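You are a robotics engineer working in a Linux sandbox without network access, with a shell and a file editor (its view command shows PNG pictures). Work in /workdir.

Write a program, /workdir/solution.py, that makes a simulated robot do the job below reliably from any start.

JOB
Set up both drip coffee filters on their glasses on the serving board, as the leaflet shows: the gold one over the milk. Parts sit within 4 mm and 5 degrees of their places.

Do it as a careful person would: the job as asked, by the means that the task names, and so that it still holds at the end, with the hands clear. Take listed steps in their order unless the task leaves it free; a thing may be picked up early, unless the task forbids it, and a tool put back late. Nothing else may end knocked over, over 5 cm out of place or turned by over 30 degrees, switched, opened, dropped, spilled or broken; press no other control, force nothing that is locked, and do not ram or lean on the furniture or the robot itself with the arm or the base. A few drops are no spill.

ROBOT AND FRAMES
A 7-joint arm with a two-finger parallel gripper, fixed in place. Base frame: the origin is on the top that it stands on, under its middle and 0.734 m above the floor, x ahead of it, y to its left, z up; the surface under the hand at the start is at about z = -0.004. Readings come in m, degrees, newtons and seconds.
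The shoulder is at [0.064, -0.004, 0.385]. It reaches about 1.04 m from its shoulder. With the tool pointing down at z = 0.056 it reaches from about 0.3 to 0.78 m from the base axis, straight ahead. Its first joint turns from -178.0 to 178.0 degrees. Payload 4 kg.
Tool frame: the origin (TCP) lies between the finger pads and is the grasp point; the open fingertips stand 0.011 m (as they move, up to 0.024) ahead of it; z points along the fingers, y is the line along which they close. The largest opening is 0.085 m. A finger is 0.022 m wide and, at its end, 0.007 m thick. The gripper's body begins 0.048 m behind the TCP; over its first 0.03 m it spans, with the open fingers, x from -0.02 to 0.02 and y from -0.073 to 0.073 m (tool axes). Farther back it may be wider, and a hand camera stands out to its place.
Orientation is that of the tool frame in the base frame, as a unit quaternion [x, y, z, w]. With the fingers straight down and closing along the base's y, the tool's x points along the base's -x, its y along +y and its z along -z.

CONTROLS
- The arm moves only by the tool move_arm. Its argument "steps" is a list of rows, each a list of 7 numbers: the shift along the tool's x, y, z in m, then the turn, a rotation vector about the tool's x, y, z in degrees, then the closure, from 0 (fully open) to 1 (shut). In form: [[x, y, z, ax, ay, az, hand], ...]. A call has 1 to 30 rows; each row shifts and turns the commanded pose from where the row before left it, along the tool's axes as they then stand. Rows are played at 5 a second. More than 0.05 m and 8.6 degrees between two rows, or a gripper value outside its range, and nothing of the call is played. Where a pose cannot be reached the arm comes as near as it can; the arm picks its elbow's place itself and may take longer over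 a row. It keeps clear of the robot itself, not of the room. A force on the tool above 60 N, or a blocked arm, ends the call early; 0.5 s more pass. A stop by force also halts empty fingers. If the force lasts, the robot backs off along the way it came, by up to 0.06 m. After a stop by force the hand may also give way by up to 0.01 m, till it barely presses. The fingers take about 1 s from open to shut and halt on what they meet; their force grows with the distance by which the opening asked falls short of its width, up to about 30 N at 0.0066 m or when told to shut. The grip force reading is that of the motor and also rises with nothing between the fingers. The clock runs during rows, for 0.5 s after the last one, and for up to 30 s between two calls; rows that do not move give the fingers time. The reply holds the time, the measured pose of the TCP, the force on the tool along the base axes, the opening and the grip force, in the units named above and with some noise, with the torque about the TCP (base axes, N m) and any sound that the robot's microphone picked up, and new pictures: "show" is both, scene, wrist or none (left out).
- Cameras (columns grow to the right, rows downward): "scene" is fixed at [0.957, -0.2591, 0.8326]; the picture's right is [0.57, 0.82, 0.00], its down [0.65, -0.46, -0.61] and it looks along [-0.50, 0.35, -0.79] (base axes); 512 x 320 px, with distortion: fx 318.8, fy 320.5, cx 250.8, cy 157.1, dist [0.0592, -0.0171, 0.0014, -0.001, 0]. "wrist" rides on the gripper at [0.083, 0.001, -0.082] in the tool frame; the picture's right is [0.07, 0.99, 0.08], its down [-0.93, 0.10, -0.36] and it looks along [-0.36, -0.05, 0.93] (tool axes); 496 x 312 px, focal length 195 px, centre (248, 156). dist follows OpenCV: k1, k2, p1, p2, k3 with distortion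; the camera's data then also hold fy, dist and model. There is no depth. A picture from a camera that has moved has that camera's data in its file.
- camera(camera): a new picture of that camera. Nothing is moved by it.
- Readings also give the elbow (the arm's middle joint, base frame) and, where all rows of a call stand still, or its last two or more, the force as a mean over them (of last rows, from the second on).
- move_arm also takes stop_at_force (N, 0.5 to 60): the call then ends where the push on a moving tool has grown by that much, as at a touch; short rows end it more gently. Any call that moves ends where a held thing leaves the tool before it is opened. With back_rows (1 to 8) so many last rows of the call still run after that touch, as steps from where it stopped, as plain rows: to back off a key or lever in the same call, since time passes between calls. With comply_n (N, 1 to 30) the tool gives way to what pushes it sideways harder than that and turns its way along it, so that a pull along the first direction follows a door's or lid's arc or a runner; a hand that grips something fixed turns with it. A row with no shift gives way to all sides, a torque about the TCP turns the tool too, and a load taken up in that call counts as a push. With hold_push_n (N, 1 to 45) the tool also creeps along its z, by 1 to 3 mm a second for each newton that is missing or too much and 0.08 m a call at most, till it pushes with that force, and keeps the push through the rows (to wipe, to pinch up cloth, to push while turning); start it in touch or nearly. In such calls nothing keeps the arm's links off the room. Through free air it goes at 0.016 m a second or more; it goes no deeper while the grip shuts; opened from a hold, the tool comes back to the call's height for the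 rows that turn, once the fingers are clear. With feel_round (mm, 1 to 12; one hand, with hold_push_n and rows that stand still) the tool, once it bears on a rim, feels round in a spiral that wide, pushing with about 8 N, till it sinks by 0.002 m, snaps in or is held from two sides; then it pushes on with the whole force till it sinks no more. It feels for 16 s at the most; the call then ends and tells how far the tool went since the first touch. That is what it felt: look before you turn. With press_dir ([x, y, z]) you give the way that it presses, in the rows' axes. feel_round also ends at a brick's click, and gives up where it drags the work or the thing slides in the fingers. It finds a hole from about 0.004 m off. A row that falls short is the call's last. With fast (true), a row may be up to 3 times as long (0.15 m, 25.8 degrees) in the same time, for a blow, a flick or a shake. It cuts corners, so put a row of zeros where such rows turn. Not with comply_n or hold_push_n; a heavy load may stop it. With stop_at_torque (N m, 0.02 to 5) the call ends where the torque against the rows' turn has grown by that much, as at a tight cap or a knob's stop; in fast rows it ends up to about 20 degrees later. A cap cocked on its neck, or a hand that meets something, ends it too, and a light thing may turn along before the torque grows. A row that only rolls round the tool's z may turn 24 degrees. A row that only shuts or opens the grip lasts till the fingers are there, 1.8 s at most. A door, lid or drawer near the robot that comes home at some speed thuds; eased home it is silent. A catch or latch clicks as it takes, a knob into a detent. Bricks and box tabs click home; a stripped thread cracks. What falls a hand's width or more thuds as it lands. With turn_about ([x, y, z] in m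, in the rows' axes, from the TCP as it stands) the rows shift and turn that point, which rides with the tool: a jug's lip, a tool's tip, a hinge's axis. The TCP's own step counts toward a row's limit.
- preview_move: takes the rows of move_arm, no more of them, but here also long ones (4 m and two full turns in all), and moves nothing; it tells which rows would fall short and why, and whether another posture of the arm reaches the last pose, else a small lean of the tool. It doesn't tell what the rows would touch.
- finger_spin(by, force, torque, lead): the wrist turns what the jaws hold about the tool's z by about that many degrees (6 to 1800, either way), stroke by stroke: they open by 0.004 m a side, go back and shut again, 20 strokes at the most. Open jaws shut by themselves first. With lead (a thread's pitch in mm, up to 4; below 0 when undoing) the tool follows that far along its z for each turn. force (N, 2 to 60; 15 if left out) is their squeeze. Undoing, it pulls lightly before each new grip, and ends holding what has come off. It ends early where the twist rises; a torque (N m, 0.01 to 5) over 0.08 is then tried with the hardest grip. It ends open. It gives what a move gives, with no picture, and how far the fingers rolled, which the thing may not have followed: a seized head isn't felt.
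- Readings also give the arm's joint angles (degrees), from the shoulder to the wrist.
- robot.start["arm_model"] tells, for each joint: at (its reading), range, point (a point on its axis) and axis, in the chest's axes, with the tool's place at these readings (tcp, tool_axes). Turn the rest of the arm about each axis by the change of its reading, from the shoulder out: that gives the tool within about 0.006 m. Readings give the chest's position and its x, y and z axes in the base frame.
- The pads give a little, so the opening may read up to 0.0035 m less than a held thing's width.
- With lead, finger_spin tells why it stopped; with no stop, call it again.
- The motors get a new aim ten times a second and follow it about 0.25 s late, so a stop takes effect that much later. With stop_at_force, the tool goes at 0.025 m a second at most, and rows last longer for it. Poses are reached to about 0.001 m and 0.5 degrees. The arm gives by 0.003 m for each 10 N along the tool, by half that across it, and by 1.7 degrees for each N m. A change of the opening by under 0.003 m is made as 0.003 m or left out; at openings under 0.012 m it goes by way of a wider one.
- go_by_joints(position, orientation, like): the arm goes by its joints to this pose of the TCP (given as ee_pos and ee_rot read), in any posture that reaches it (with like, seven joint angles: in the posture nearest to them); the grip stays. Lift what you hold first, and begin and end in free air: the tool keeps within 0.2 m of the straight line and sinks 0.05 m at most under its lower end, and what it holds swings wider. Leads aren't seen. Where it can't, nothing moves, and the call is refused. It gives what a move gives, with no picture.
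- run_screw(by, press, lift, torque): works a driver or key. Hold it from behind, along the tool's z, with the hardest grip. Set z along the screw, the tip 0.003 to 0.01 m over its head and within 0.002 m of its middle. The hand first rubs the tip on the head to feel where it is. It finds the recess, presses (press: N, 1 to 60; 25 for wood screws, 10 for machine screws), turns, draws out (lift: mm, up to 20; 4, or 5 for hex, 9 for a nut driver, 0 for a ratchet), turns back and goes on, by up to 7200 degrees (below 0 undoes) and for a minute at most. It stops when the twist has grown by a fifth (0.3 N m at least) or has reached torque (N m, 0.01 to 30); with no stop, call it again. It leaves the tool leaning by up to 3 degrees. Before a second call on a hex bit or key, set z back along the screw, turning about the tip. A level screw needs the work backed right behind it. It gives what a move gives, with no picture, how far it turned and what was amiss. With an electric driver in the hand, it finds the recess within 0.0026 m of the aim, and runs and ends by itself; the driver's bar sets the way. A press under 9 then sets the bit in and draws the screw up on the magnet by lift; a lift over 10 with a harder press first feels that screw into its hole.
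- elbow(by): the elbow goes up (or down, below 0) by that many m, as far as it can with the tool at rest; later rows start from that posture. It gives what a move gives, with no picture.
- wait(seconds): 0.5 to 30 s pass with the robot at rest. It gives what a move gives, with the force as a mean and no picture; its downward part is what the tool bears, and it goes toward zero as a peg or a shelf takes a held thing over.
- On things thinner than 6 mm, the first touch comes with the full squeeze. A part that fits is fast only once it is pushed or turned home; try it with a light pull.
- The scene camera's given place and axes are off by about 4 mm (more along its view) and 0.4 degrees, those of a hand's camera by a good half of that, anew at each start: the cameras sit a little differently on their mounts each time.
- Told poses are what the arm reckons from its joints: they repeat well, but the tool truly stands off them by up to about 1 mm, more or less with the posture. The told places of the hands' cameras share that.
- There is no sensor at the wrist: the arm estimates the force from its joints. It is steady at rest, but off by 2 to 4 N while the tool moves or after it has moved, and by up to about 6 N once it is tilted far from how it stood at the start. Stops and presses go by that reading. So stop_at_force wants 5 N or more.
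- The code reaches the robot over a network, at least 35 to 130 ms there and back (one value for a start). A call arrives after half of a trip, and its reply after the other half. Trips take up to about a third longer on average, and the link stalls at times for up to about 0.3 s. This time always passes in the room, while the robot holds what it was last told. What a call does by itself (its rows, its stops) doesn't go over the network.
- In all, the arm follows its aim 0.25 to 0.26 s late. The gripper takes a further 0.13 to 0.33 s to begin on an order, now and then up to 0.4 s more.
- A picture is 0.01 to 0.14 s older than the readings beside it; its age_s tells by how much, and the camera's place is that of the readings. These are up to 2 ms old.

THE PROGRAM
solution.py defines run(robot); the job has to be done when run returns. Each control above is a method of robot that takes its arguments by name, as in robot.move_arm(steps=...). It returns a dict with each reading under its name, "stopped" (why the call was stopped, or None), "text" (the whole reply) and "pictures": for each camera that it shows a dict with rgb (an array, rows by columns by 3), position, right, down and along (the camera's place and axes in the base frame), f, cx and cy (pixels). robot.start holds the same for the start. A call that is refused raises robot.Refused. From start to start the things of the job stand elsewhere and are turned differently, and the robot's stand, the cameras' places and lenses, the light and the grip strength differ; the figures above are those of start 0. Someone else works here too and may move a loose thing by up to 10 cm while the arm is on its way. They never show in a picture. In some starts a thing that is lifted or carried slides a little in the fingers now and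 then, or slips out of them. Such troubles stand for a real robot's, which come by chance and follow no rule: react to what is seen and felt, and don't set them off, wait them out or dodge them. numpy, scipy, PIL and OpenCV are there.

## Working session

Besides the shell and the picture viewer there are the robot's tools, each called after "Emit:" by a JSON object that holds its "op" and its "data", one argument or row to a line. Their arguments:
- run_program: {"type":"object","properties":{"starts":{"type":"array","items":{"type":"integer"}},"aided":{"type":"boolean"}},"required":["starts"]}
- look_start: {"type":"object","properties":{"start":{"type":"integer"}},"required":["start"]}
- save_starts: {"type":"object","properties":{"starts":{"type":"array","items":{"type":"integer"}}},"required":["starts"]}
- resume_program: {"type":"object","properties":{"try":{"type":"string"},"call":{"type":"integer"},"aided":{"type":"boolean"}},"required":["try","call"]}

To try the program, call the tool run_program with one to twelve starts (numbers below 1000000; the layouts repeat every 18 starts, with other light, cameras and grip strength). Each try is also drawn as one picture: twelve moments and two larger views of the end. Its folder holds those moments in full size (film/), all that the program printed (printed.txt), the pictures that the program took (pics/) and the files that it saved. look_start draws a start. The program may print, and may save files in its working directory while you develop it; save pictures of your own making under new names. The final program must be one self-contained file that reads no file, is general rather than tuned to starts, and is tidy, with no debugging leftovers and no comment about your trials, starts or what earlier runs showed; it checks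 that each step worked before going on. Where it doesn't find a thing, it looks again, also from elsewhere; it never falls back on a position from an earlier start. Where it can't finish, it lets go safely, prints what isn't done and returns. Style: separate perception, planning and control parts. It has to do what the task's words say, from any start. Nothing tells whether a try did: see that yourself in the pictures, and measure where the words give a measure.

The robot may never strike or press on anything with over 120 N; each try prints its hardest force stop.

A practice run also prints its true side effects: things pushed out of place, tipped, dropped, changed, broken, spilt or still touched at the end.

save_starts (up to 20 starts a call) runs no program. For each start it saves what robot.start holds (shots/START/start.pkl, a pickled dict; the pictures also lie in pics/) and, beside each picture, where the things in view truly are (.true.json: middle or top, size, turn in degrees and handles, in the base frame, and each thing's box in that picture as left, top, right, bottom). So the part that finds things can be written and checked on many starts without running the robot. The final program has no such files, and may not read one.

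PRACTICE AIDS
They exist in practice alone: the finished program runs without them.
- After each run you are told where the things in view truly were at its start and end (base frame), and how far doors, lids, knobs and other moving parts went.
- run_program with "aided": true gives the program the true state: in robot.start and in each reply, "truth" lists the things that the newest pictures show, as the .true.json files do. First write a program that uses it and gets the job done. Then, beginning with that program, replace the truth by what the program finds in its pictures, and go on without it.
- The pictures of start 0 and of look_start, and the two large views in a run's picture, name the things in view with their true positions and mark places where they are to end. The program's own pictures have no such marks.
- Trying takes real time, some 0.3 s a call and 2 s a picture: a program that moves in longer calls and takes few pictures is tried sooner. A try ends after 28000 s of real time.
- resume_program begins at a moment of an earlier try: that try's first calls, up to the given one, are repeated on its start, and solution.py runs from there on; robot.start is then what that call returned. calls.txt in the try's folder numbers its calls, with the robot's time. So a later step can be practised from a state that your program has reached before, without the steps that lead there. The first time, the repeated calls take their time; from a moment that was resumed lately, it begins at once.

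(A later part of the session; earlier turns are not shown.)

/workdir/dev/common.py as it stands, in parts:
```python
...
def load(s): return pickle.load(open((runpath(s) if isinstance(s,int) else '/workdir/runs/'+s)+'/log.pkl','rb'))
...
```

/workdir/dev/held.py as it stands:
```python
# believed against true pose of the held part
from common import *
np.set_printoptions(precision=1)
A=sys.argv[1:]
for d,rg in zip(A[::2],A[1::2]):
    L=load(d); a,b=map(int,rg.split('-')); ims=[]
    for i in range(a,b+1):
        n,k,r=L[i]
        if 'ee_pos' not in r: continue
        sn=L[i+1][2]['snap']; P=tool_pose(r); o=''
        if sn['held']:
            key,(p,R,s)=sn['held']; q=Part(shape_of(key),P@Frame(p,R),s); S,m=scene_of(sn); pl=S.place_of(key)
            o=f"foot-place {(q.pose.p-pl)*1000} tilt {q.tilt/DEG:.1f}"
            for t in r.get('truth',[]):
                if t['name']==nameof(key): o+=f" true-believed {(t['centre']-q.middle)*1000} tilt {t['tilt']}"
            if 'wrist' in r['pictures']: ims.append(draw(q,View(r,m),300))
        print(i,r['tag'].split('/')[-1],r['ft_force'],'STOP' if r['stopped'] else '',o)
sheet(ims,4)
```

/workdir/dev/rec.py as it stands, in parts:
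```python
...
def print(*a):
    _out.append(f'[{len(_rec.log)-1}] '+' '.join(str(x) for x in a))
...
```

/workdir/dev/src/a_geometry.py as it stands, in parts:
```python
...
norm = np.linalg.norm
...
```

Emit:
{"op": "run_program", "data": {
  "starts": [44,45,46,50,51,52,53,54,55,56,57,62],
  "aided": true
}}

```text
start 44: the program ran to its end; ended at 1102 s after 690 calls; force stops 0; side effects: none; picture: runs/016_start44/film.png
truly, at the start (base frame, m): milk glass middle [0.205, 0.386, 0.051], turned 177.0 degrees; gold filter dish middle [0.359, 0.687, 0.017], turned -40.0 degrees; gold filter chamber middle [0.187, 0.559, 0.037], turned 81.0 degrees; gold filter press middle [0.139, 0.164, 0.019], turned -28.0 degrees; gold filter lid middle [0.227, 0.683, 0.023], turned -98.0 degrees; plain glass middle [0.214, 0.305, 0.051], turned 143.0 degrees; silver filter dish middle [0.346, 0.232, 0.017], turned -141.0 degrees; silver filter chamber middle [0.216, 0.489, 0.037], turned 144.0 degrees; silver filter press middle [0.423, 0.605, 0.018], turned -145.0 degrees; silver filter lid middle [0.235, 0.231, 0.023], turned 99.0 degrees; leaflet middle [0.004, 0.454, 0.13], turned 87.0 degrees
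truly, at the end (base frame, m): milk glass middle [0.317, 0.387, 0.06], turned 171.0 degrees; gold filter dish middle [0.317, 0.387, 0.104], turned -38.0 degrees; gold filter chamber middle [0.318, 0.388, 0.132], turned 81.0 degrees; gold filter press middle [0.139, 0.164, 0.019], turned -28.0 degrees; gold filter lid middle [0.227, 0.683, 0.023], turned -98.0 degrees; plain glass middle [0.316, 0.501, 0.06], turned 143.0 degrees; silver filter dish middle [0.315, 0.502, 0.104], turned -100.0 degrees; silver filter chamber middle [0.316, 0.502, 0.132], turned 144.0 degrees; silver filter press middle [0.423, 0.606, 0.018], turned -145.0 degrees; silver filter lid middle [0.235, 0.231, 0.023], turned 99.0 degrees; serving board middle [0.317, 0.443, 0.018], turned 91.0 degrees; coffee work board middle [0.278, 0.443, 0.003], turned 91.0 degrees; leaflet middle [0.004, 0.454, 0.13], turned 87.0 degrees
[92]   LOST silver glass close_in 0.51
[92] silver glass: something is not where it should be
[135]   update missing/weak/moved [] [('gold press', 1.4)] [('gold press', 3)]
[279] gold press: there is no way for the hand
[346] gold press: there is no way for the hand
[417] gold press: there is no way for the hand
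[478]   update missing/weak/moved [] [('gold press', 1.34)] []
[490] gold press: there is no way for the hand
[558] gold press: there is no way for the hand
[617]   update missing/weak/moved [] [('gold press', 1.44)] []
[629] gold press: there is no way for the hand
[689]   update missing/weak/moved [] [('gold press', 1.35)] []
[690] Not done. Not in place: gold press, silver press, gold lid, silver lid
[690] cpu 175

start 45: the program ran to its end; ended at 709 s after 368 calls; force stops 0; side effects: none; picture: runs/016_start45/film.png
truly, at the start (base frame, m): milk glass middle [0.587, 0.375, 0.05], turned -106.0 degrees; gold filter dish middle [0.714, 0.2, 0.018], turned -83.0 degrees; gold filter chamber middle [0.506, 0.345, 0.037], turned 80.0 degrees; gold filter press middle [0.318, 0.219, 0.024], turned -111.0 degrees; gold filter lid middle [0.187, 0.344, 0.023], turned 76.0 degrees; plain glass middle [0.398, 0.375, 0.05], turned -175.0 degrees; silver filter dish middle [0.251, 0.18, 0.018], turned 168.0 degrees; silver filter chamber middle [0.298, 0.33, 0.037], turned -166.0 degrees; silver filter press middle [0.569, 0.138, 0.018], turned -174.0 degrees; silver filter lid middle [0.687, 0.326, 0.023], turned 163.0 degrees; serving board middle [0.469, 0.232, 0.018], turned 5.0 degrees; coffee work board middle [0.466, 0.27, 0.004], turned 5.0 degrees; leaflet middle [0.454, 0.538, 0.131], turned 4.0 degrees
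truly, at the end (base frame, m): milk glass middle [0.416, 0.226, 0.058], turned -105.0 degrees; gold filter dish middle [0.416, 0.226, 0.101], turned -82.0 degrees; gold filter chamber middle [0.416, 0.227, 0.128], turned 80.0 degrees; gold filter lid middle [0.416, 0.227, 0.163], turned 65.0 degrees; plain glass middle [0.525, 0.236, 0.058], turned -175.0 degrees; silver filter dish middle [0.525, 0.236, 0.101], turned 167.0 degrees; silver filter chamber middle [0.525, 0.236, 0.128], turned -166.0 degrees; silver filter lid middle [0.524, 0.236, 0.163], turned 164.0 degrees; serving board middle [0.47, 0.231, 0.018], turned 5.0 degrees; coffee work board middle [0.466, 0.27, 0.004], turned 5.0 degrees; leaflet middle [0.454, 0.538, 0.131], turned 4.0 degrees
[300] silver lid: the jaws didn't shut on it
[339]   update missing/weak/moved [] [] [('silver lid', 31)]
[368] Both filters are set up on their glasses.
[368] cpu 91

start 46: the program ran to its end; ended at 741 s after 376 calls; force stops 0; side effects: none; picture: runs/016_start46/film.png
truly, at the start (base frame, m): milk glass middle [0.515, 0.188, 0.047], turned -3.0 degrees; gold filter dish middle [0.251, 0.067, 0.014], turned 98.0 degrees; gold filter chamber middle [0.642, 0.178, 0.034], turned -96.0 degrees; gold filter press middle [0.325, 0.026, 0.02], turned 30.0 degrees; gold filter lid middle [0.712, 0.129, 0.019], turned 32.0 degrees; plain glass middle [0.428, 0.165, 0.047], turned -83.0 degrees; silver filter dish middle [0.729, -0.079, 0.01], turned -120.0 degrees; silver filter chamber middle [0.349, 0.165, 0.034], turned -85.0 degrees; silver filter press middle [0.585, -0.079, 0.009], turned -179.0 degrees; silver filter lid middle [0.279, 0.215, 0.019], turned -135.0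 degrees
truly, at the end (base frame, m): milk glass middle [0.427, 0.048, 0.056], turned -4.0 degrees; gold filter dish middle [0.427, 0.049, 0.1], turned 99.0 degrees; gold filter chamber middle [0.427, 0.048, 0.128], turned -96.0 degrees; gold filter lid middle [0.427, 0.048, 0.165], turned 32.0 degrees; plain glass middle [0.541, 0.037, 0.056], turned -83.0 degrees; silver filter dish middle [0.541, 0.036, 0.1], turned -119.0 degrees; silver filter chamber middle [0.541, 0.038, 0.128], turned -81.0 degrees; silver filter lid middle [0.541, 0.038, 0.165], turned -149.0 degrees; serving board middle [0.485, 0.043, 0.014], turned -5.0 degrees; coffee work board middle [0.488, 0.082, 0.0], turned -5.0 degrees; leaflet middle [0.569, 0.353, 0.127], turned -6.0 degrees
[117] gold dish: it slipped out of the fingers
[376] Both filters are set up on their glasses.
[376] cpu 102

start 50: the program ran to its end; ended at 620 s after 314 calls; force stops 0; side effects: none; picture: runs/016_start50/film.png
truly, at the start (base frame, m): milk glass middle [0.453, 0.363, 0.045], turned 24.0 degrees; gold filter dish middle [0.174, 0.205, 0.014], turned 133.0 degrees; gold filter chamber middle [0.286, 0.336, 0.033], turned -57.0 degrees; gold filter press middle [0.58, 0.184, 0.02], turned 131.0 degrees; gold filter lid middle [0.669, 0.313, 0.019], turned -169.0 degrees; plain glass middle [0.384, 0.336, 0.045], turned -110.0 degrees; silver filter dish middle [0.686, 0.176, 0.014], turned 178.0 degrees; silver filter chamber middle [0.565, 0.347, 0.033], turned -90.0 degrees; silver filter press middle [0.28, 0.173, 0.02], turned -35.0 degrees; silver filter lid middle [0.159, 0.329, 0.019], turned -118.0 degrees; serving board middle [0.427, 0.223, 0.014],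 turned 3.0 degrees
truly, at the end (base frame, m): milk glass middle [0.372, 0.222, 0.054], turned 24.0 degrees; gold filter dish middle [0.373, 0.222, 0.097], turned 132.0 degrees; gold filter chamber middle [0.373, 0.221, 0.123], turned -57.0 degrees; gold filter lid middle [0.373, 0.221, 0.159], turned -169.0 degrees; plain glass middle [0.481, 0.226, 0.054], turned -110.0 degrees; silver filter dish middle [0.481, 0.227, 0.097], turned 178.0 degrees; silver filter chamber middle [0.482, 0.226, 0.123], turned -90.0 degrees; silver filter lid middle [0.482, 0.226, 0.158], turned -123.0 degrees; serving board middle [0.427, 0.223, 0.014], turned 3.0 degrees; coffee work board middle [0.425, 0.264, 0.0], turned 3.0 degrees; leaflet middle [0.386, 0.541, 0.127], turned 7.0 degrees
[314] Both filters are set up on their glasses.
[314] cpu 81

start 51: the program ran to its end; ended at 619 s after 316 calls; force stops 0; side effects: none; picture: runs/016_start51/film.png
truly, at the start (base frame, m): milk glass middle [0.348, 0.095, 0.049], turned -78.0 degrees; gold filter dish middle [0.782, 0.275, 0.014], turned -21.0 degrees; gold filter chamber middle [0.503, 0.223, 0.035], turned 65.0 degrees; gold filter press middle [0.461, -0.022, 0.021], turned 47.0 degrees; gold filter lid middle [0.623, 0.349, 0.02], turned -70.0 degrees; plain glass middle [0.543, 0.295, 0.049], turned -135.0 degrees; silver filter dish middle [0.416, -0.09, 0.014], turned 1.0 degrees; silver filter chamber middle [0.438, 0.14, 0.035], turned 139.0 degrees; silver filter press middle [0.695, 0.088, 0.009], turned 33.0 degrees; silver filter lid middle [0.284, 0.051, 0.02], turned 52.0 degrees; serving board middle [0.551, 0.103, 0.015], turned 47.0 degrees; coffee work board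 middle [0.522, 0.13, -0.001], turned 47.0 degrees; leaflet middle [0.348, 0.342, 0.126], turned 47.0 degrees
truly, at the end (base frame, m): milk glass middle [0.51, 0.06, 0.058], turned -78.0 degrees; gold filter dish middle [0.511, 0.059, 0.105], turned -21.0 degrees; gold filter chamber middle [0.51, 0.059, 0.134], turned 65.0 degrees; gold filter lid middle [0.511, 0.059, 0.172], turned -71.0 degrees; plain glass middle [0.592, 0.147, 0.058], turned -135.0 degrees; silver filter dish middle [0.592, 0.147, 0.105], turned 42.0 degrees; silver filter chamber middle [0.592, 0.146, 0.134], turned 140.0 degrees; silver filter lid middle [0.592, 0.146, 0.172], turned 49.0 degrees; serving board middle [0.551, 0.103, 0.015], turned 47.0 degrees; coffee work board middle [0.522, 0.13, -0.001], turned 47.0 degrees; leaflet middle [0.348, 0.342, 0.126], turned 47.0 degrees
[316] Both filters are set up on their glasses.
[316] cpu 85

start 52: the program ran to its end; ended at 739 s after 365 calls; force stops 0; side effects: none; picture: runs/016_start52/film.png
truly, at the start (base frame, m): milk glass middle [0.467, 0.358, 0.054], turned 14.0 degrees; gold filter dish middle [0.213, 0.192, 0.02], turned -26.0 degrees; gold filter chamber middle [0.313, 0.358, 0.04], turned -10.0 degrees; gold filter press middle [0.292, 0.22, 0.026], turned 108.0 degrees; gold filter lid middle [0.174, 0.332, 0.025], turned -96.0 degrees; plain glass middle [0.6, 0.346, 0.054], turned -35.0 degrees; silver filter dish middle [0.71, 0.204, 0.02], turned -102.0 degrees; silver filter chamber middle [0.387, 0.349, 0.04], turned -121.0 degrees; silver filter press middle [0.602, 0.128, 0.014], turned -164.0 degrees; silver filter lid middle [0.681, 0.331, 0.025], turned 70.0 degrees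; leaflet middle [0.446, 0.546, 0.132], turned 2.0 degrees; coffee work board middle [0.447, 0.267, 0.005], turned 6.0 degrees; serving board middle [0.452, 0.228, 0.02], turned 6.0 degrees
truly, at the end (base frame, m): milk glass middle [0.393, 0.222, 0.063], turned 14.0 degrees; gold filter dish middle [0.393, 0.222, 0.109], turned 2.0 degrees; gold filter chamber middle [0.393, 0.222, 0.138], turned -11.0 degrees; gold filter lid middle [0.393, 0.222, 0.176], turned -107.0 degrees; plain glass middle [0.511, 0.235, 0.063], turned -34.0 degrees; silver filter dish middle [0.512, 0.234, 0.109], turned -102.0 degrees; silver filter chamber middle [0.512, 0.235, 0.138], turned -121.0 degrees; silver filter lid middle [0.511, 0.234, 0.176], turned 66.0 degrees; serving board middle [0.452, 0.228, 0.02], turned 6.0 degrees; coffee work board middle [0.447, 0.267, 0.005], turned 6.0 degrees; leaflet middle [0.446, 0.546, 0.132], turned 2.0 degrees
[117] gold dish: it slipped out of the fingers
[157]   update missing/weak/moved [] [] [('gold press', 11)]
[365] Both filters are set up on their glasses.
[365] cpu 103

start 53: the program ran to its end; ended at 720 s after 359 calls; force stops 0; side effects: none; picture: runs/016_start53/film.png
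truly, at the start (base frame, m): milk glass middle [0.635, 0.294, 0.042], turned -157.0 degrees; gold filter dish middle [0.222, 0.174, 0.011], turned -141.0 degrees; gold filter chamber middle [0.504, 0.323, 0.03], turned 28.0 degrees; gold filter press middle [0.304, 0.199, 0.016], turned -121.0 degrees; gold filter lid middle [0.219, 0.334, 0.016], turned 56.0 degrees; plain glass middle [0.401, 0.319, 0.042], turned -140.0 degrees; silver filter dish middle [0.751, 0.126, 0.011], turned -110.0 degrees; silver filter chamber middle [0.304, 0.339, 0.03], turned 1.0 degrees; silver filter press middle [0.648, 0.069, 0.005], turned 175.0 degrees; silver filter lid middle [0.7, 0.269, 0.016], turned -3.0 degrees; serving board middle [0.463, 0.194, 0.011], turned -3.0 degrees; coffee work board middle [0.465, 0.234, -0.003], turned -3.0 degrees; leaflet middle [0.45, 0.51, 0.123], turned -3.0 degrees
truly, at the end (base frame, m): milk glass middle [0.407, 0.199, 0.051], turned -156.0 degrees; gold filter dish middle [0.408, 0.198, 0.093], turned -141.0 degrees; gold filter chamber middle [0.408, 0.198, 0.12], turned 27.0 degrees; gold filter lid middle [0.408, 0.197, 0.155], turned 56.0 degrees; plain glass middle [0.516, 0.194, 0.051], turned -141.0 degrees; silver filter dish middle [0.517, 0.193, 0.093], turned -112.0 degrees; silver filter chamber middle [0.518, 0.192, 0.12], turned 0.0 degrees; silver filter lid middle [0.517, 0.192, 0.155], turned -3.0 degrees; serving board middle [0.463, 0.195, 0.011], turned -3.0 degrees; coffee work board middle [0.465, 0.234, -0.003], turned -3.0 degrees; leaflet middle [0.45, 0.51, 0.123], turned -3.0 degrees
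[45]   update missing/weak/moved [] [('silver chamber', 1.4)] []
[87]   LOST silver glass close_in 0.84
[87] silver glass: something is not where it should be
[279]   meas gold press inspect [-1.  -0.5 -0.4] tilt 0.2 0.0 1.12
[359] Both filters are set up on their glasses.
[359] cpu 107

start 54: the program ran to its end; ended at 786 s after 391 calls; force stops 0; side effects: none; picture: runs/016_start54/film.png
truly, at the start (base frame, m): milk glass middle [0.63, 0.193, 0.048], turned -47.0 degrees; gold filter dish middle [0.259, -0.015, 0.007], turned -7.0 degrees; gold filter chamber middle [0.341, 0.217, 0.035], turned 27.0 degrees; gold filter press middle [0.281, 0.125, 0.022], turned 21.0 degrees; gold filter lid middle [0.721, 0.16, 0.022], turned -54.0 degrees; plain glass middle [0.431, 0.221, 0.048], turned 89.0 degrees; silver filter dish middle [0.725, -0.039, 0.007], turned 128.0 degrees; silver filter chamber middle [0.538, 0.194, 0.035], turned -90.0 degrees; silver filter press middle [0.533, -0.028, 0.011], turned -80.0 degrees; silver filter lid middle [0.234, 0.233, 0.022], turned -155.0 degrees; serving board middle [0.477, 0.084, 0.017], turned -3.0 degrees; coffee work board middle [0.479, 0.121, 0.002], turned -3.0 degrees; leaflet middle [0.456, 0.382, 0.129], turned -5.0 degrees
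truly, at the end (base frame, m): milk glass middle [0.421, 0.084, 0.057], turned -47.0 degrees; gold filter dish middle [0.42, 0.085, 0.101], turned 94.0 degrees; gold filter chamber middle [0.341, 0.217, 0.035], turned 27.0 degrees; gold filter press middle [0.281, 0.125, 0.022], turned 21.0 degrees; gold filter lid middle [0.721, 0.16, 0.022], turned -54.0 degrees; plain glass middle [0.532, 0.081, 0.057], turned 87.0 degrees; silver filter dish middle [0.531, -0.054, 0.018], turned -153.0 degrees; silver filter chamber middle [0.538, 0.194, 0.035], turned -90.0 degrees; silver filter press middle [0.534, -0.032, 0.011], turned -80.0 degrees; silver filter lid middle [0.234, 0.233, 0.022], turned -155.0 degrees; serving board middle [0.477, 0.082, 0.017], turned -2.0 degrees; coffee work board middle [0.479, 0.121, 0.002], turned -3.0 degrees; leaflet middle [0.456, 0.382, 0.129], turned -5.0 degrees
[160] silver dish: it slipped out of the fingers
[200]   update missing/weak/moved [('silver', 'dish'), ('silver', 'press')] [] []
[200] silver dish: it was not found
[238]   update missing/weak/moved [('silver', 'dish'), ('silver', 'press')] [] []
[238] silver dish: it was not found
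[276]   update missing/weak/moved [('silver', 'dish'), ('silver', 'press')] [] []
[276] silver dish: it was not found
[314]   update missing/weak/moved [('silver', 'dish'), ('silver', 'press')] [] []
[314] silver dish: it was not found
[352]   update missing/weak/moved [('silver', 'dish'), ('silver', 'press')] [] []
[352] silver dish: it was not found
[390]   update missing/weak/moved [('silver', 'dish'), ('silver', 'press')] [] []
[391] Not done. Not in place: silver dish, gold chamber, silver chamber, gold press, silver press, gold lid, silver lid
[391] cpu 187

start 55: the program ran to its end; ended at 668 s after 339 calls; force stops 0; side effects: none; picture: runs/016_start55/film.png
truly, at the start (base frame, m): milk glass middle [0.57, 0.198, 0.043], turned -85.0 degrees; gold filter dish middle [0.188, 0.073, 0.013], turned 100.0 degrees; gold filter chamber middle [0.289, 0.189, 0.031], turned -85.0 degrees; gold filter press middle [0.278, 0.085, 0.018], turned 136.0 degrees; gold filter lid middle [0.225, 0.204, 0.018], turned 17.0 degrees; plain glass middle [0.481, 0.225, 0.043], turned -13.0 degrees; silver filter dish middle [0.686, 0.027, 0.013], turned -17.0 degrees; silver filter chamber middle [0.366, 0.217, 0.031], turned -103.0 degrees; silver filter press middle [0.54, -0.038, 0.006], turned 25.0 degrees; silver filter lid middle [0.65, 0.177, 0.018], turned 30.0 degrees; leaflet middle [0.539, 0.392, 0.125], turned -13.0 degrees; coffee work board middle [0.426, 0.125, -0.001], turned -6.0 degrees; serving board middle [0.423, 0.088, 0.013], turned -6.0 degrees
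truly, at the end (base frame, m): milk glass middle [0.372, 0.093, 0.052], turned -84.0 degrees; gold filter dish middle [0.371, 0.092, 0.092], turned 73.0 degrees; gold filter chamber middle [0.37, 0.093, 0.118], turned -86.0 degrees; gold filter lid middle [0.37, 0.093, 0.152], turned 17.0 degrees; plain glass middle [0.475, 0.083, 0.052], turned -13.0 degrees; silver filter dish middle [0.475, 0.084, 0.092], turned -18.0 degrees; silver filter chamber middle [0.476, 0.083, 0.118], turned -102.0 degrees; silver filter lid middle [0.476, 0.083, 0.152], turned 30.0 degrees; serving board middle [0.423, 0.088, 0.013], turned -6.0 degrees; coffee work board middle [0.426, 0.125, -0.001], turned -6.0 degrees; leaflet middle [0.539, 0.392, 0.125], turned -13.0 degrees
[234]   meas gold press inspect [-0.4  0.8 -0.1] tilt 0.1 0.0 2.07
[339] Both filters are set up on their glasses.
[339] cpu 84

start 56: the program ran to its end; ended at 609 s after 313 calls; force stops 0; side effects: none; picture: runs/016_start56/film.png
truly, at the start (base frame, m): milk glass middle [0.561, 0.299, 0.048], turned -11.0 degrees; gold filter dish middle [0.195, 0.145, 0.017], turned 167.0 degrees; gold filter chamber middle [0.349, 0.317, 0.036], turned 95.0 degrees; gold filter press middle [0.277, 0.142, 0.023], turned 178.0 degrees; gold filter lid middle [0.659, 0.285, 0.023], turned 144.0 degrees; plain glass middle [0.273, 0.32, 0.048], turned -54.0 degrees; silver filter dish middle [0.725, 0.116, 0.017], turned 115.0 degrees; silver filter chamber middle [0.466, 0.327, 0.036], turned -126.0 degrees; silver filter press middle [0.468, 0.081, 0.012], turned -77.0 degrees; silver filter lid middle [0.163, 0.309, 0.023], turned 141.0 degrees; serving board middle [0.431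, 0.192, 0.018], turned 2.0 degrees
truly, at the end (base frame, m): milk glass middle [0.377, 0.189, 0.057], turned -12.0 degrees; gold filter dish middle [0.377, 0.19, 0.098], turned 167.0 degrees; gold filter chamber middle [0.377, 0.19, 0.125], turned 95.0 degrees; gold filter lid middle [0.378, 0.19, 0.159], turned 144.0 degrees; plain glass middle [0.484, 0.194, 0.057], turned -55.0 degrees; silver filter dish middle [0.485, 0.194, 0.098], turned 115.0 degrees; silver filter chamber middle [0.486, 0.194, 0.125], turned -126.0 degrees; silver filter lid middle [0.486, 0.194, 0.159], turned 121.0 degrees; serving board middle [0.431, 0.192, 0.018], turned 3.0 degrees; coffee work board middle [0.43, 0.232, 0.004], turned 2.0 degrees; leaflet middle [0.413, 0.506, 0.131], turned 7.0 degrees
[313] Both filters are set up on their glasses.
[313] cpu 81

start 57: the program ran to its end; ended at 635 s after 322 calls; force stops 0; side effects: none; picture: runs/016_start57/film.png
truly, at the start (base frame, m): milk glass middle [0.273, 0.361, 0.053], turned 136.0 degrees; gold filter dish middle [0.18, 0.166, 0.018], turned 61.0 degrees; gold filter chamber middle [0.371, 0.309, 0.039], turned -31.0 degrees; gold filter press middle [0.261, 0.178, 0.025], turned -39.0 degrees; gold filter lid middle [0.172, 0.339, 0.024], turned -132.0 degrees; plain glass middle [0.524, 0.363, 0.053], turned -28.0 degrees; silver filter dish middle [0.681, 0.14, 0.016], turned -174.0 degrees; silver filter chamber middle [0.442, 0.374, 0.039], turned 27.0 degrees; silver filter press middle [0.563, 0.228, 0.025], turned -56.0 degrees; silver filter lid middle [0.626, 0.339, 0.024], turned -9.0 degrees; leaflet middle [0.425, 0.525, 0.13], turned 2.0 degrees; coffee work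 board middle [0.407, 0.249, 0.003], turned 5.0 degrees; serving board middle [0.41, 0.211, 0.019], turned 5.0 degrees
truly, at the end (base frame, m): milk glass middle [0.35, 0.204, 0.063], turned 137.0 degrees; gold filter dish middle [0.35, 0.204, 0.11], turned 83.0 degrees; gold filter chamber middle [0.35, 0.205, 0.14], turned -32.0 degrees; gold filter lid middle [0.35, 0.206, 0.178], turned -147.0 degrees; plain glass middle [0.47, 0.216, 0.063], turned -28.0 degrees; silver filter dish middle [0.47, 0.216, 0.11], turned -174.0 degrees; silver filter chamber middle [0.47, 0.217, 0.14], turned 26.0 degrees; silver filter lid middle [0.47, 0.216, 0.178], turned -8.0 degrees; serving board middle [0.41, 0.211, 0.019], turned 5.0 degrees; coffee work board middle [0.407, 0.249, 0.003], turned 5.0 degrees; leaflet middle [0.425, 0.525, 0.13], turned 2.0 degrees
[322] Both filters are set up on their glasses.
[322] cpu 84

start 62: the program ran to its end; ended at 1076 s after 566 calls; force stops 0; side effects: none; picture: runs/016_start62/film.png
truly, at the start (base frame, m): milk glass middle [0.205, 0.386, 0.051], turned 177.0 degrees; gold filter dish middle [0.359, 0.687, 0.017], turned -40.0 degrees; gold filter chamber middle [0.187, 0.559, 0.037], turned 81.0 degrees; gold filter press middle [0.139, 0.164, 0.019], turned -28.0 degrees; gold filter lid middle [0.227, 0.683, 0.023], turned -98.0 degrees; plain glass middle [0.214, 0.305, 0.051], turned 143.0 degrees; silver filter dish middle [0.346, 0.232, 0.017], turned -141.0 degrees; silver filter chamber middle [0.216, 0.489, 0.037], turned 144.0 degrees; silver filter press middle [0.425, 0.605, 0.018], turned -145.0 degrees; silver filter lid middle [0.235, 0.231, 0.023], turned 99.0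 degrees; leaflet middle [0.004, 0.454, 0.13], turned 87.0 degrees; coffee work board middle [0.278, 0.443, 0.003], turned 91.0 degrees; serving board middle [0.317, 0.443, 0.018], turned 91.0 degrees
truly, at the end (base frame, m): milk glass middle [0.318, 0.386, 0.06], turned 177.0 degrees; gold filter dish middle [0.319, 0.387, 0.104], turned -40.0 degrees; gold filter chamber middle [0.319, 0.387, 0.132], turned 81.0 degrees; gold filter press middle [0.138, 0.164, 0.019], turned -28.0 degrees; gold filter lid middle [0.227, 0.683, 0.023], turned -98.0 degrees; plain glass middle [0.316, 0.501, 0.06], turned 142.0 degrees; silver filter dish middle [0.316, 0.501, 0.104], turned -99.0 degrees; silver filter chamber middle [0.316, 0.501, 0.132], turned 143.0 degrees; silver filter press middle [0.425, 0.605, 0.018], turned -145.0 degrees; silver filter lid middle [0.235, 0.231, 0.023], turned 99.0 degrees; serving board middle [0.317, 0.443, 0.018], turned 91.0 degrees; coffee work board middle [0.278, 0.443, 0.003], turned 91.0 degrees; leaflet middle [0.004, 0.454, 0.13], turned 87.0 degrees
[90]   LOST silver glass close_in 0.49
[90] silver glass: something is not where it should be
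[269] gold press: there is no way for the hand
[320] gold press: there is no way for the hand
[370] gold press: there is no way for the hand
[421]   meas gold press inspect [0.5 0.1 2.7] tilt 20.3 14.6 1.33
[422] gold press: there is no way for the hand
[462]   update missing/weak/moved [] [] [('gold press', 3)]
[473] gold press: there is no way for the hand
[523]   meas gold press inspect [ 0.3 -0.2  0.1] tilt 21.2 19.3 1.29
[524] gold press: there is no way for the hand
[566] Not done. Not in place: gold press, silver press, gold lid, silver lid
[566] cpu 176
```

```bash
cd /workdir/dev; cat show.py; python ev.py 016 | cut -c1-200; python show.py 016_start62 258-270 | cut -c1-330
```

```text
from common import *
# usage: show.py run a-b,c [run ...]
ims=[];lab=[]
A=sys.argv[1:]
for s,rg in zip(A[::2],A[1::2]):
  L=load(int(s) if s.isdigit() else s)
  for part in rg.split(','):
   a=[int(x) for x in part.split('-')]
   for i in range(a[0],min(a[-1]+1,len(L))):
    n,k,r=L[i]
    if 'ee_pos' not in r: print(i,n,str(r.get('text',r))[:150]); continue
    P=tool_pose(r)
    print(i,r.get('tag'),len(k.get('steps',[])),(P.p*1000).round(1),'yaw',round(yaw_of(P)/DEG),'lean',round(angle_between(P.axis,-UP)/DEG),'w',r['gripper_width'],r['ft_force'],(r.get('stopped') or '')[:50],r.get('heard') or '')
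    if 'wrist' in r['pictures']: ims.append(r['pictures']['wrist']['rgb']); lab.append(f"{i} {r.get('tag')}")
sheet(ims,3,labels=lab,scale=.8)
016_start44 1.4 1.4 2.0 285.2/21° 310.6 dz-110 | 1.0 2.2 2.0 150.6/18° 280.9 dz-111 sc0.0 F18@346 elb65 nopre80
016_start45 0.3 0.3 0.7 1.1 0.7 dz10 | 0.9 0.9 0.9 1.2 0.3 dz10 sc-0.5 F5@256 elb2 nopre0
016_start46 1.5 1.8 1.5 1.5 1.5 dz11 | 1.2 2.1 0.5 0.5 0.5 dz11 sc-0.1 F3@116 elb5 nopre0 117:take gold dish
016_start50 2.0 1.9 0.9 0.9 0.9 dz11 | 0.3 1.2 0.8 0.9 0.8 dz10 sc0.1 F5@175 elb2 nopre0 100:put silver glass
016_start51 0.7 0.8 0.7 0.8 0.8 dz10 | 0.7 0.7 0.7 1.6 0.7 dz10 sc0.0 F5@99 elb2 nopre0
016_start52 0.4 0.4 0.4 0.9 0.4 dz10 | 0.9 1.4 1.6 1.0 0.4 dz10 sc0.0 F7@352 elb3 nopre0 117:travel gold dish
016_start53 2.1 0.8 0.8 1.1 1.1 dz10 | 2.2 0.9 0.8 0.3 0.3 dz10 sc-0.6 F5@191 elb2 nopre0 73:put gold glass
016_start54 0.5 1.8 155.5 146.4 309.0 dz-13 | 1.1 134.1/160° 114.1 112.1 335.4 dz-24 sc-0.2 F3@34 elb9 nopre0 160:travel silver dish
016_start55 1.4 1.5 0.8 1.5 0.8 dz11 | 0.6 1.5 0.8 0.6 0.8 dz11 sc-0.2 F5@210 elb1 nopre0
016_start56 1.0 1.2 1.2 2.0 0.8 dz10 | 0.8 1.2 2.1 1.2 2.1 dz10 sc0.2 F4@99 elb1 nopre0 74:put gold glass
016_start57 1.8 1.8 0.8 0.8 0.3 dz10 | 0.3 0.3 0.8 1.0 0.3 dz10 sc-0.2 F5@93 elb1 nopre0 73:put gold glass
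016_start62 0.0 1.4 1.4 285.8/21° 310.6 dz-110 | 1.0 1.0 1.0 151.3/17° 280.9 dz-111 sc0.0 F21@269 elb19 nopre0
258 advance/put_in_place/put/let_go/inspect silver chamber 1 [315.  500.1 216.3] yaw 113 lean 0 w 0.0851 [-0.2, -0.9, 0.1]  
259 preview_move every row is in reach
260 advance/take/close_in/inspect/travel gold press 12 [144.7 182.5 216. ] yaw 131 lean 15 w 0.0851 [-0.9, 1.1, 1.3]  
261 advance/take/close_in/inspect/travel gold press 24 [143.4 182.6 114.7] yaw 130 lean 15 w 0.0851 [-1.1, -0.8, 2.1]  
262 advance/take/close_in/inspect gold press 1 [143.5 182.8 114.8] yaw 130 lean 15 w 0.0851 [-1.2, -0.7, 2.0]  
263 preview_move every row is in reach
264 advance/take/close_in/inspect/travel gold press 30 [143.  183.5 149.4] yaw -43 lean 14 w 0.0851 [-0.1, 1.2, -0.4]  
265 advance/take/close_in/inspect/travel gold press 2 [142.7 183.5 150.2] yaw -44 lean 15 w 0.0851 [-0.8, 1.0, 1.1]  
266 advance/take/close_in/inspect/travel gold press 11 [142.9 183.7 114.3] yaw -45 lean 15 w 0.0851 [0.1, -1.2, 1.6]  
267 advance/take/close_in/inspect gold press 0 [143.2 184.1 114.1] yaw -45 lean 15 w 0.0851 [-2.0, 0.2, 1.5]  
268 advance/take/close_in/inspect gold press 1 [143.2 183.9 114.1] yaw -45 lean 15 w 0.0851 [-2.0, 0.1, 1.4]  
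269 advance/take/close_in/travel gold press 2 [137.3 177.9 118.6] yaw -44 lean 16 w 0.0292 [-9.6, -6.0, 17.1]  
270 free_hand 9 [142.2 182.8 164.2] yaw -45 lean 15 w 0.0281 [0.1, -1.1, 0.7]  
```

View /workdir/runs/016_start54/film.png

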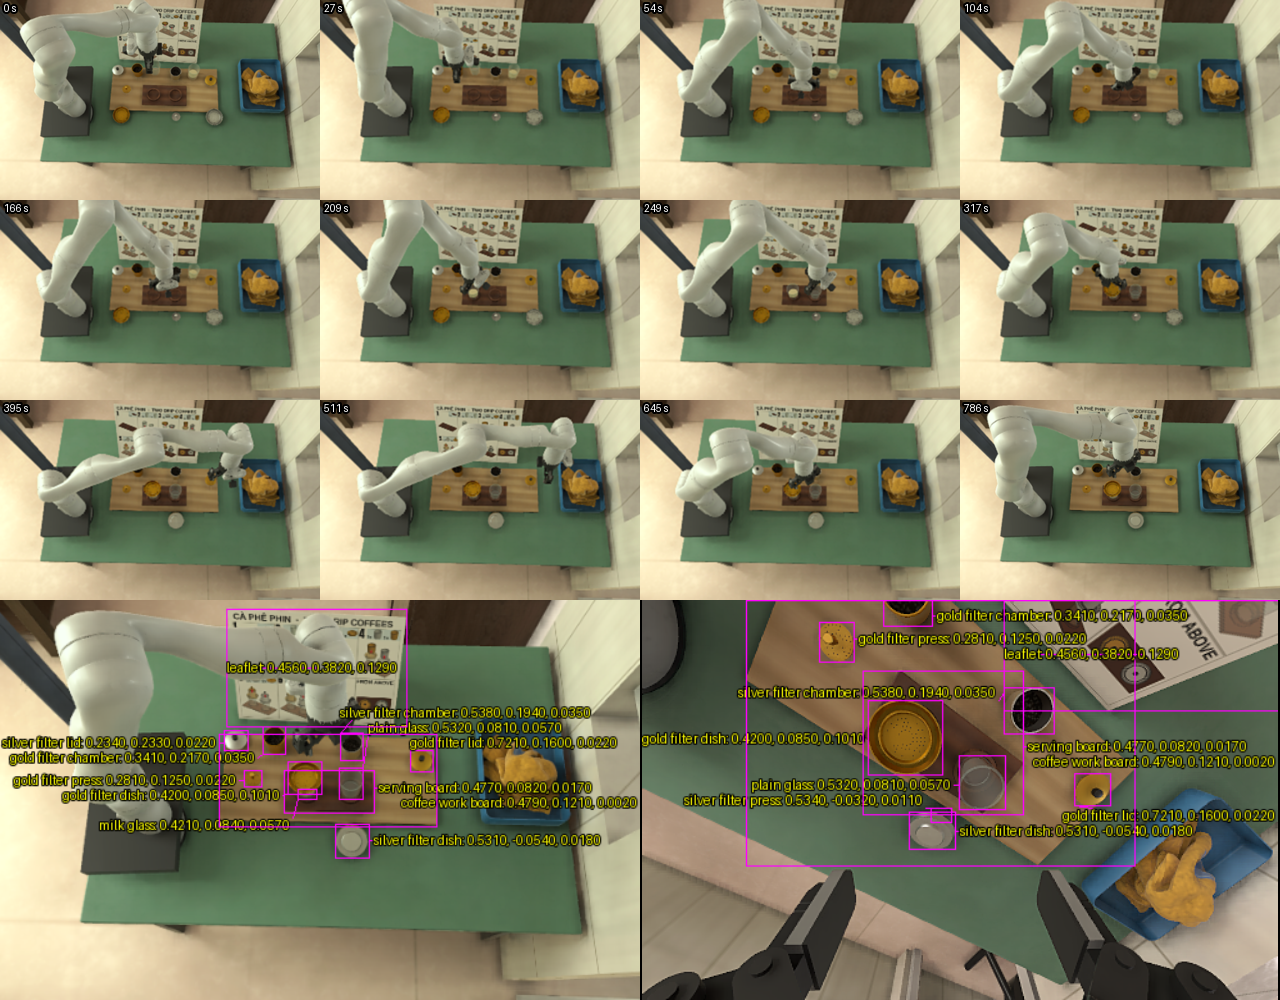

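```bash
cd /workdir/dev; cat > t1.py <<'EOF'
from common import *
L=load('016_start62')
for i in (262,266,267,268,269,270):
    r=L[i][2]; print(i,L[i][0],r['joint angles'],r['elbow'],r['t']); 
print(L[269][2]['text']); print(L[267][2]['text'][:300])
L=load('016_start44')
print([(i,round(norm(r['ft_force']))) for i,(n,k,r) in enumerate(L) if 'ft_force' in r and norm(r['ft_force'])>7])
print(Counter(r.get('tag') for n,k,r in L if 'would fall short' in r))
EOF
python t1.py; python show.py 016_start44 266-280,340-347 | cut -c1-230; python show.py 016_start54 150-162| cut -c1-230; python held.py 016_start54 150-162
```

```text
262 move_arm [64.5, 35.9, -1.0, 137.6, 1.9, 21.7, 63.2] [0.171, 0.2201, 0.726] 524.4
266 move_arm [95.5, 41.8, 42.0, 139.1, -49.0, 33.6, -55.4] [0.04, 0.283, 0.6962] 534.9
267 elbow [79.1, 36.6, 18.6, 138.5, -26.5, 23.6, -81.2] [0.1131, 0.2468, 0.721] 536.6
268 move_arm [79.1, 36.6, 18.7, 138.5, -26.6, 23.6, -81.1] [0.1131, 0.2468, 0.721] 537.4
269 move_arm [79.1, 36.2, 19.0, 138.4, -25.8, 25.9, -81.1] [0.113, 0.2438, 0.7231] 539.6
270 move_arm [85.7, 27.3, 26.6, 137.2, -18.9, 34.5, -87.5] [0.081, 0.1938, 0.7571] 542.0
t: 539.6
ee_pos: [0.1373, 0.1779, 0.1186]
ee_rot: [0.917, -0.373, -0.014, 0.142]
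ft_force: [-9.6, -6.0, 17.1]
mean force: [-6.18, -3.34, 10.53]
torque: [-0.24, 0.51, 0.01]
gripper_width: 0.0292
grasp_force: 8.5
joint angles: [79.1, 36.2, 19.0, 138.4, -25.8, 25.9, -81.1]
elbow: [0.113, 0.2438, 0.7231]
joints allow a turn about the tool's z of: [0.0, -80.0]
chest position: [-0.0, -0.0001, 0.3847]
chest axes: [[1.0, 0.0, 0.0], [0.0, 1.0, 0.0], [0.0, 0.0, 1.0]]
t: 536.6
ee_pos: [0.1432, 0.1841, 0.1141]
ee_rot: [0.918, -0.376, -0.006, 0.128]
ft_force: [-2.0, 0.2, 1.5]
torque: [0.21, -0.3, 0.12]
gripper_width: 0.0851
grasp_force: 0.1
joint angles: [79.1, 36.6, 18.6, 138.5, -26.5, 23.6, -81.2]
elbow: [0.1131, 0.2468, 0.721]
out of reach, approached as far as 
[(279, 9), (346, 18), (417, 15), (490, 10), (558, 18)]
Counter({'look_again/survey/travel': 78, 'advance/put_in_place/put/let_go/inspect/travel silver dish': 1, 'advance/put_in_place/put/let_go/inspect/travel silver chamber': 1})
266 advance/put_in_place/put/let_go/inspect silver chamber 0 [314.7 501.9 216.3] yaw 98 lean 0 w 0.0852 [0.2, -1.5, -0.9]  
267 advance/put_in_place/put/let_go/inspect silver chamber 1 [314.7 501.9 216.2] yaw 98 lean 0 w 0.0852 [0.2, -1.6, -0.8]  
268 preview_move every row is in reach
269 advance/take/close_in/inspect/travel gold press 13 [142.8 182.9 217.1] yaw 131 lean 15 w 0.0852 [1.5, 0.3, 0.4]  
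270 advance/take/close_in/inspect/travel gold press 24 [142.2 184.2 115.2] yaw 131 lean 15 w 0.0852 [0.3, -0.1, 0.1]  
271 advance/take/close_in/inspect gold press 0 [142.5 185.  115.3] yaw 131 lean 15 w 0.0852 [-0.9, -1.0, -1.4]  
272 advance/take/close_in/inspect gold press 1 [142.4 185.  115.2] yaw 131 lean 15 w 0.0852 [-0.9, -0.8, -1.4]  
273 preview_move every row is in reach
274 advance/take/close_in/inspect/travel gold press 30 [142.4 183.6 150.6] yaw -43 lean 15 w 0.0852 [0.6, -0.4, -0.9]  
275 advance/take/close_in/inspect/travel gold press 2 [142.6 183.7 149.5] yaw -44 lean 15 w 0.0852 [0.8, -0.5, -0.6]  
276 advance/take/close_in/inspect/travel gold press 10 [142.6 183.2 116. ] yaw -44 lean 15 w 0.0852 [1.1, -1.4, 0.6]  
277 advance/take/close_in/inspect gold press 0 [143.  183.4 115.6] yaw -44 lean 15 w 0.0852 [0.5, -0.9, 0.7]  
278 advance/take/close_in/inspect gold press 1 [143.  183.5 115.5] yaw -44 lean 15 w 0.0852 [0.3, -0.9, 0.8]  
279 advance/take/close_in/travel gold press 2 [141.3 181.6 118.2] yaw -44 lean 16 w 0.0288 [-3.0, -2.9, 8.1]  
280 free_hand 9 [142.3 183.2 165.6] yaw -44 lean 15 w 0.0281 [-0.4, -0.5, -0.7]  
340 advance/take/close_in/inspect gold press 1 [140.6 182.8 114.5] yaw 131 lean 15 w 0.0852 [-0.2, 0.0, -0.4]  
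341 preview_move every row is in reach
342 advance/take/close_in/inspect/travel gold press 30 [141.2 183.5 149.9] yaw -42 lean 15 w 0.0852 [-0.6, -0.2, 0.4]  
343 advance/take/close_in/inspect/travel gold press 2 [141.3 183.1 149.9] yaw -44 lean 15 w 0.0852 [0.4, -0.3, 0.5]  
344 advance/take/close_in/inspect/travel gold press 11 [140.8 183.1 114.5] yaw -44 lean 15 w 0.0852 [0.1, -0.7, 0.8]  
345 advance/take/close_in/inspect gold press 1 [140.9 183.3 114.6] yaw -44 lean 15 w 0.0852 [0.1, -0.9, 0.8]  
346 advance/take/close_in/travel gold press 2 [138.4 180.4 119.3] yaw -44 lean 16 w 0.0295 [-3.1, -4.0, 17.2]  
347 free_hand 9 [139.8 181.8 164.4] yaw -44 lean 15 w 0.0283 [0.2, -0.2, -2.1]  
150 advance/take/close_in/travel silver dish 2 [723.6 -40.9  70.8] yaw -54 lean 0 w 0.0127 [1.8, 0.7, -1.3]  
151 preview_move every row is in reach
152 advance/take/close_in/travel silver dish 12 [664.8 -55.8 150.6] yaw -81 lean 24 w 0.0127 [1.4, -0.3, -1.3]  
153 advance/take/close_in/travel silver dish 21 [664.9 -55.2  61.1] yaw -81 lean 24 w 0.0127 [0.6, -0.8, 0.1]  
154 advance/take/close_in silver dish 1 [664.8 -55.2  61. ] yaw -81 lean 24 w 0.0127 [0.5, -0.7, 0.2]  
155 advance/take silver dish 10 [677.2 -49.5  30.3] yaw -81 lean 24 w 0.0127 [0.6, 0.6, -0.2]  
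156 advance/take silver dish 2 [677.2 -49.5  30.3] yaw -81 lean 24 w 0.0032 [0.9, 0.4, 0.0]  
157 advance/take silver dish 6 [678.  -49.9  54.8] yaw -81 lean 24 w 0.0032 [1.3, 0.6, -1.8]  
158 advance/take/check_hold silver dish 1 [677.9 -49.9  54.6] yaw -81 lean 24 w 0.0032 [1.3, 0.7, -1.8]  
159 preview_move every row is in reach
160 advance/put_in_place/put/travel silver dish 20 [511.5  38.5 157.3] yaw -31 lean 18 w 0.0 [1.2, 0.8, -0.1] stopped in row 18: the held thing left the tool; t 
161 free_hand 9 [511.7  38.8 207.2] yaw -31 lean 18 w 0.0 [0.4, 1.2, -1.2]  
162 free_hand 0 [511.6  39.  207.1] yaw -31 lean 18 w 0.0 [0.7, 0.8, -0.6]  
150 travel silver dish [1.8, 0.7, -1.3]  
152 travel silver dish [1.4, -0.3, -1.3]  
153 travel silver dish [0.6, -0.8, 0.1]  
154 close_in silver dish [0.5, -0.7, 0.2]  
155 take silver dish [0.6, 0.6, -0.2]  
156 take silver dish [0.9, 0.4, 0.0]  foot-place [ 192.1 -117.8  -93.5] tilt 6.1 true-believed [ 0.1 -0.4  2.7] tilt 8
157 take silver dish [1.3, 0.6, -1.8]  foot-place [ 192.9 -118.5  -69.1] tilt 5.6 true-believed [ 0.3 -0.8  3.3] tilt 8
158 check_hold silver dish [1.3, 0.7, -1.8]  foot-place [ 193.4 -118.9  -66.7] tilt 7.6 true-believed [ 0.3 -0.4 -0. ] tilt 8
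160 travel silver dish [1.2, 0.8, -0.1] STOP 
161 free_hand [0.4, 1.2, -1.2]  
162 free_hand [0.7, 0.8, -0.6]  
```

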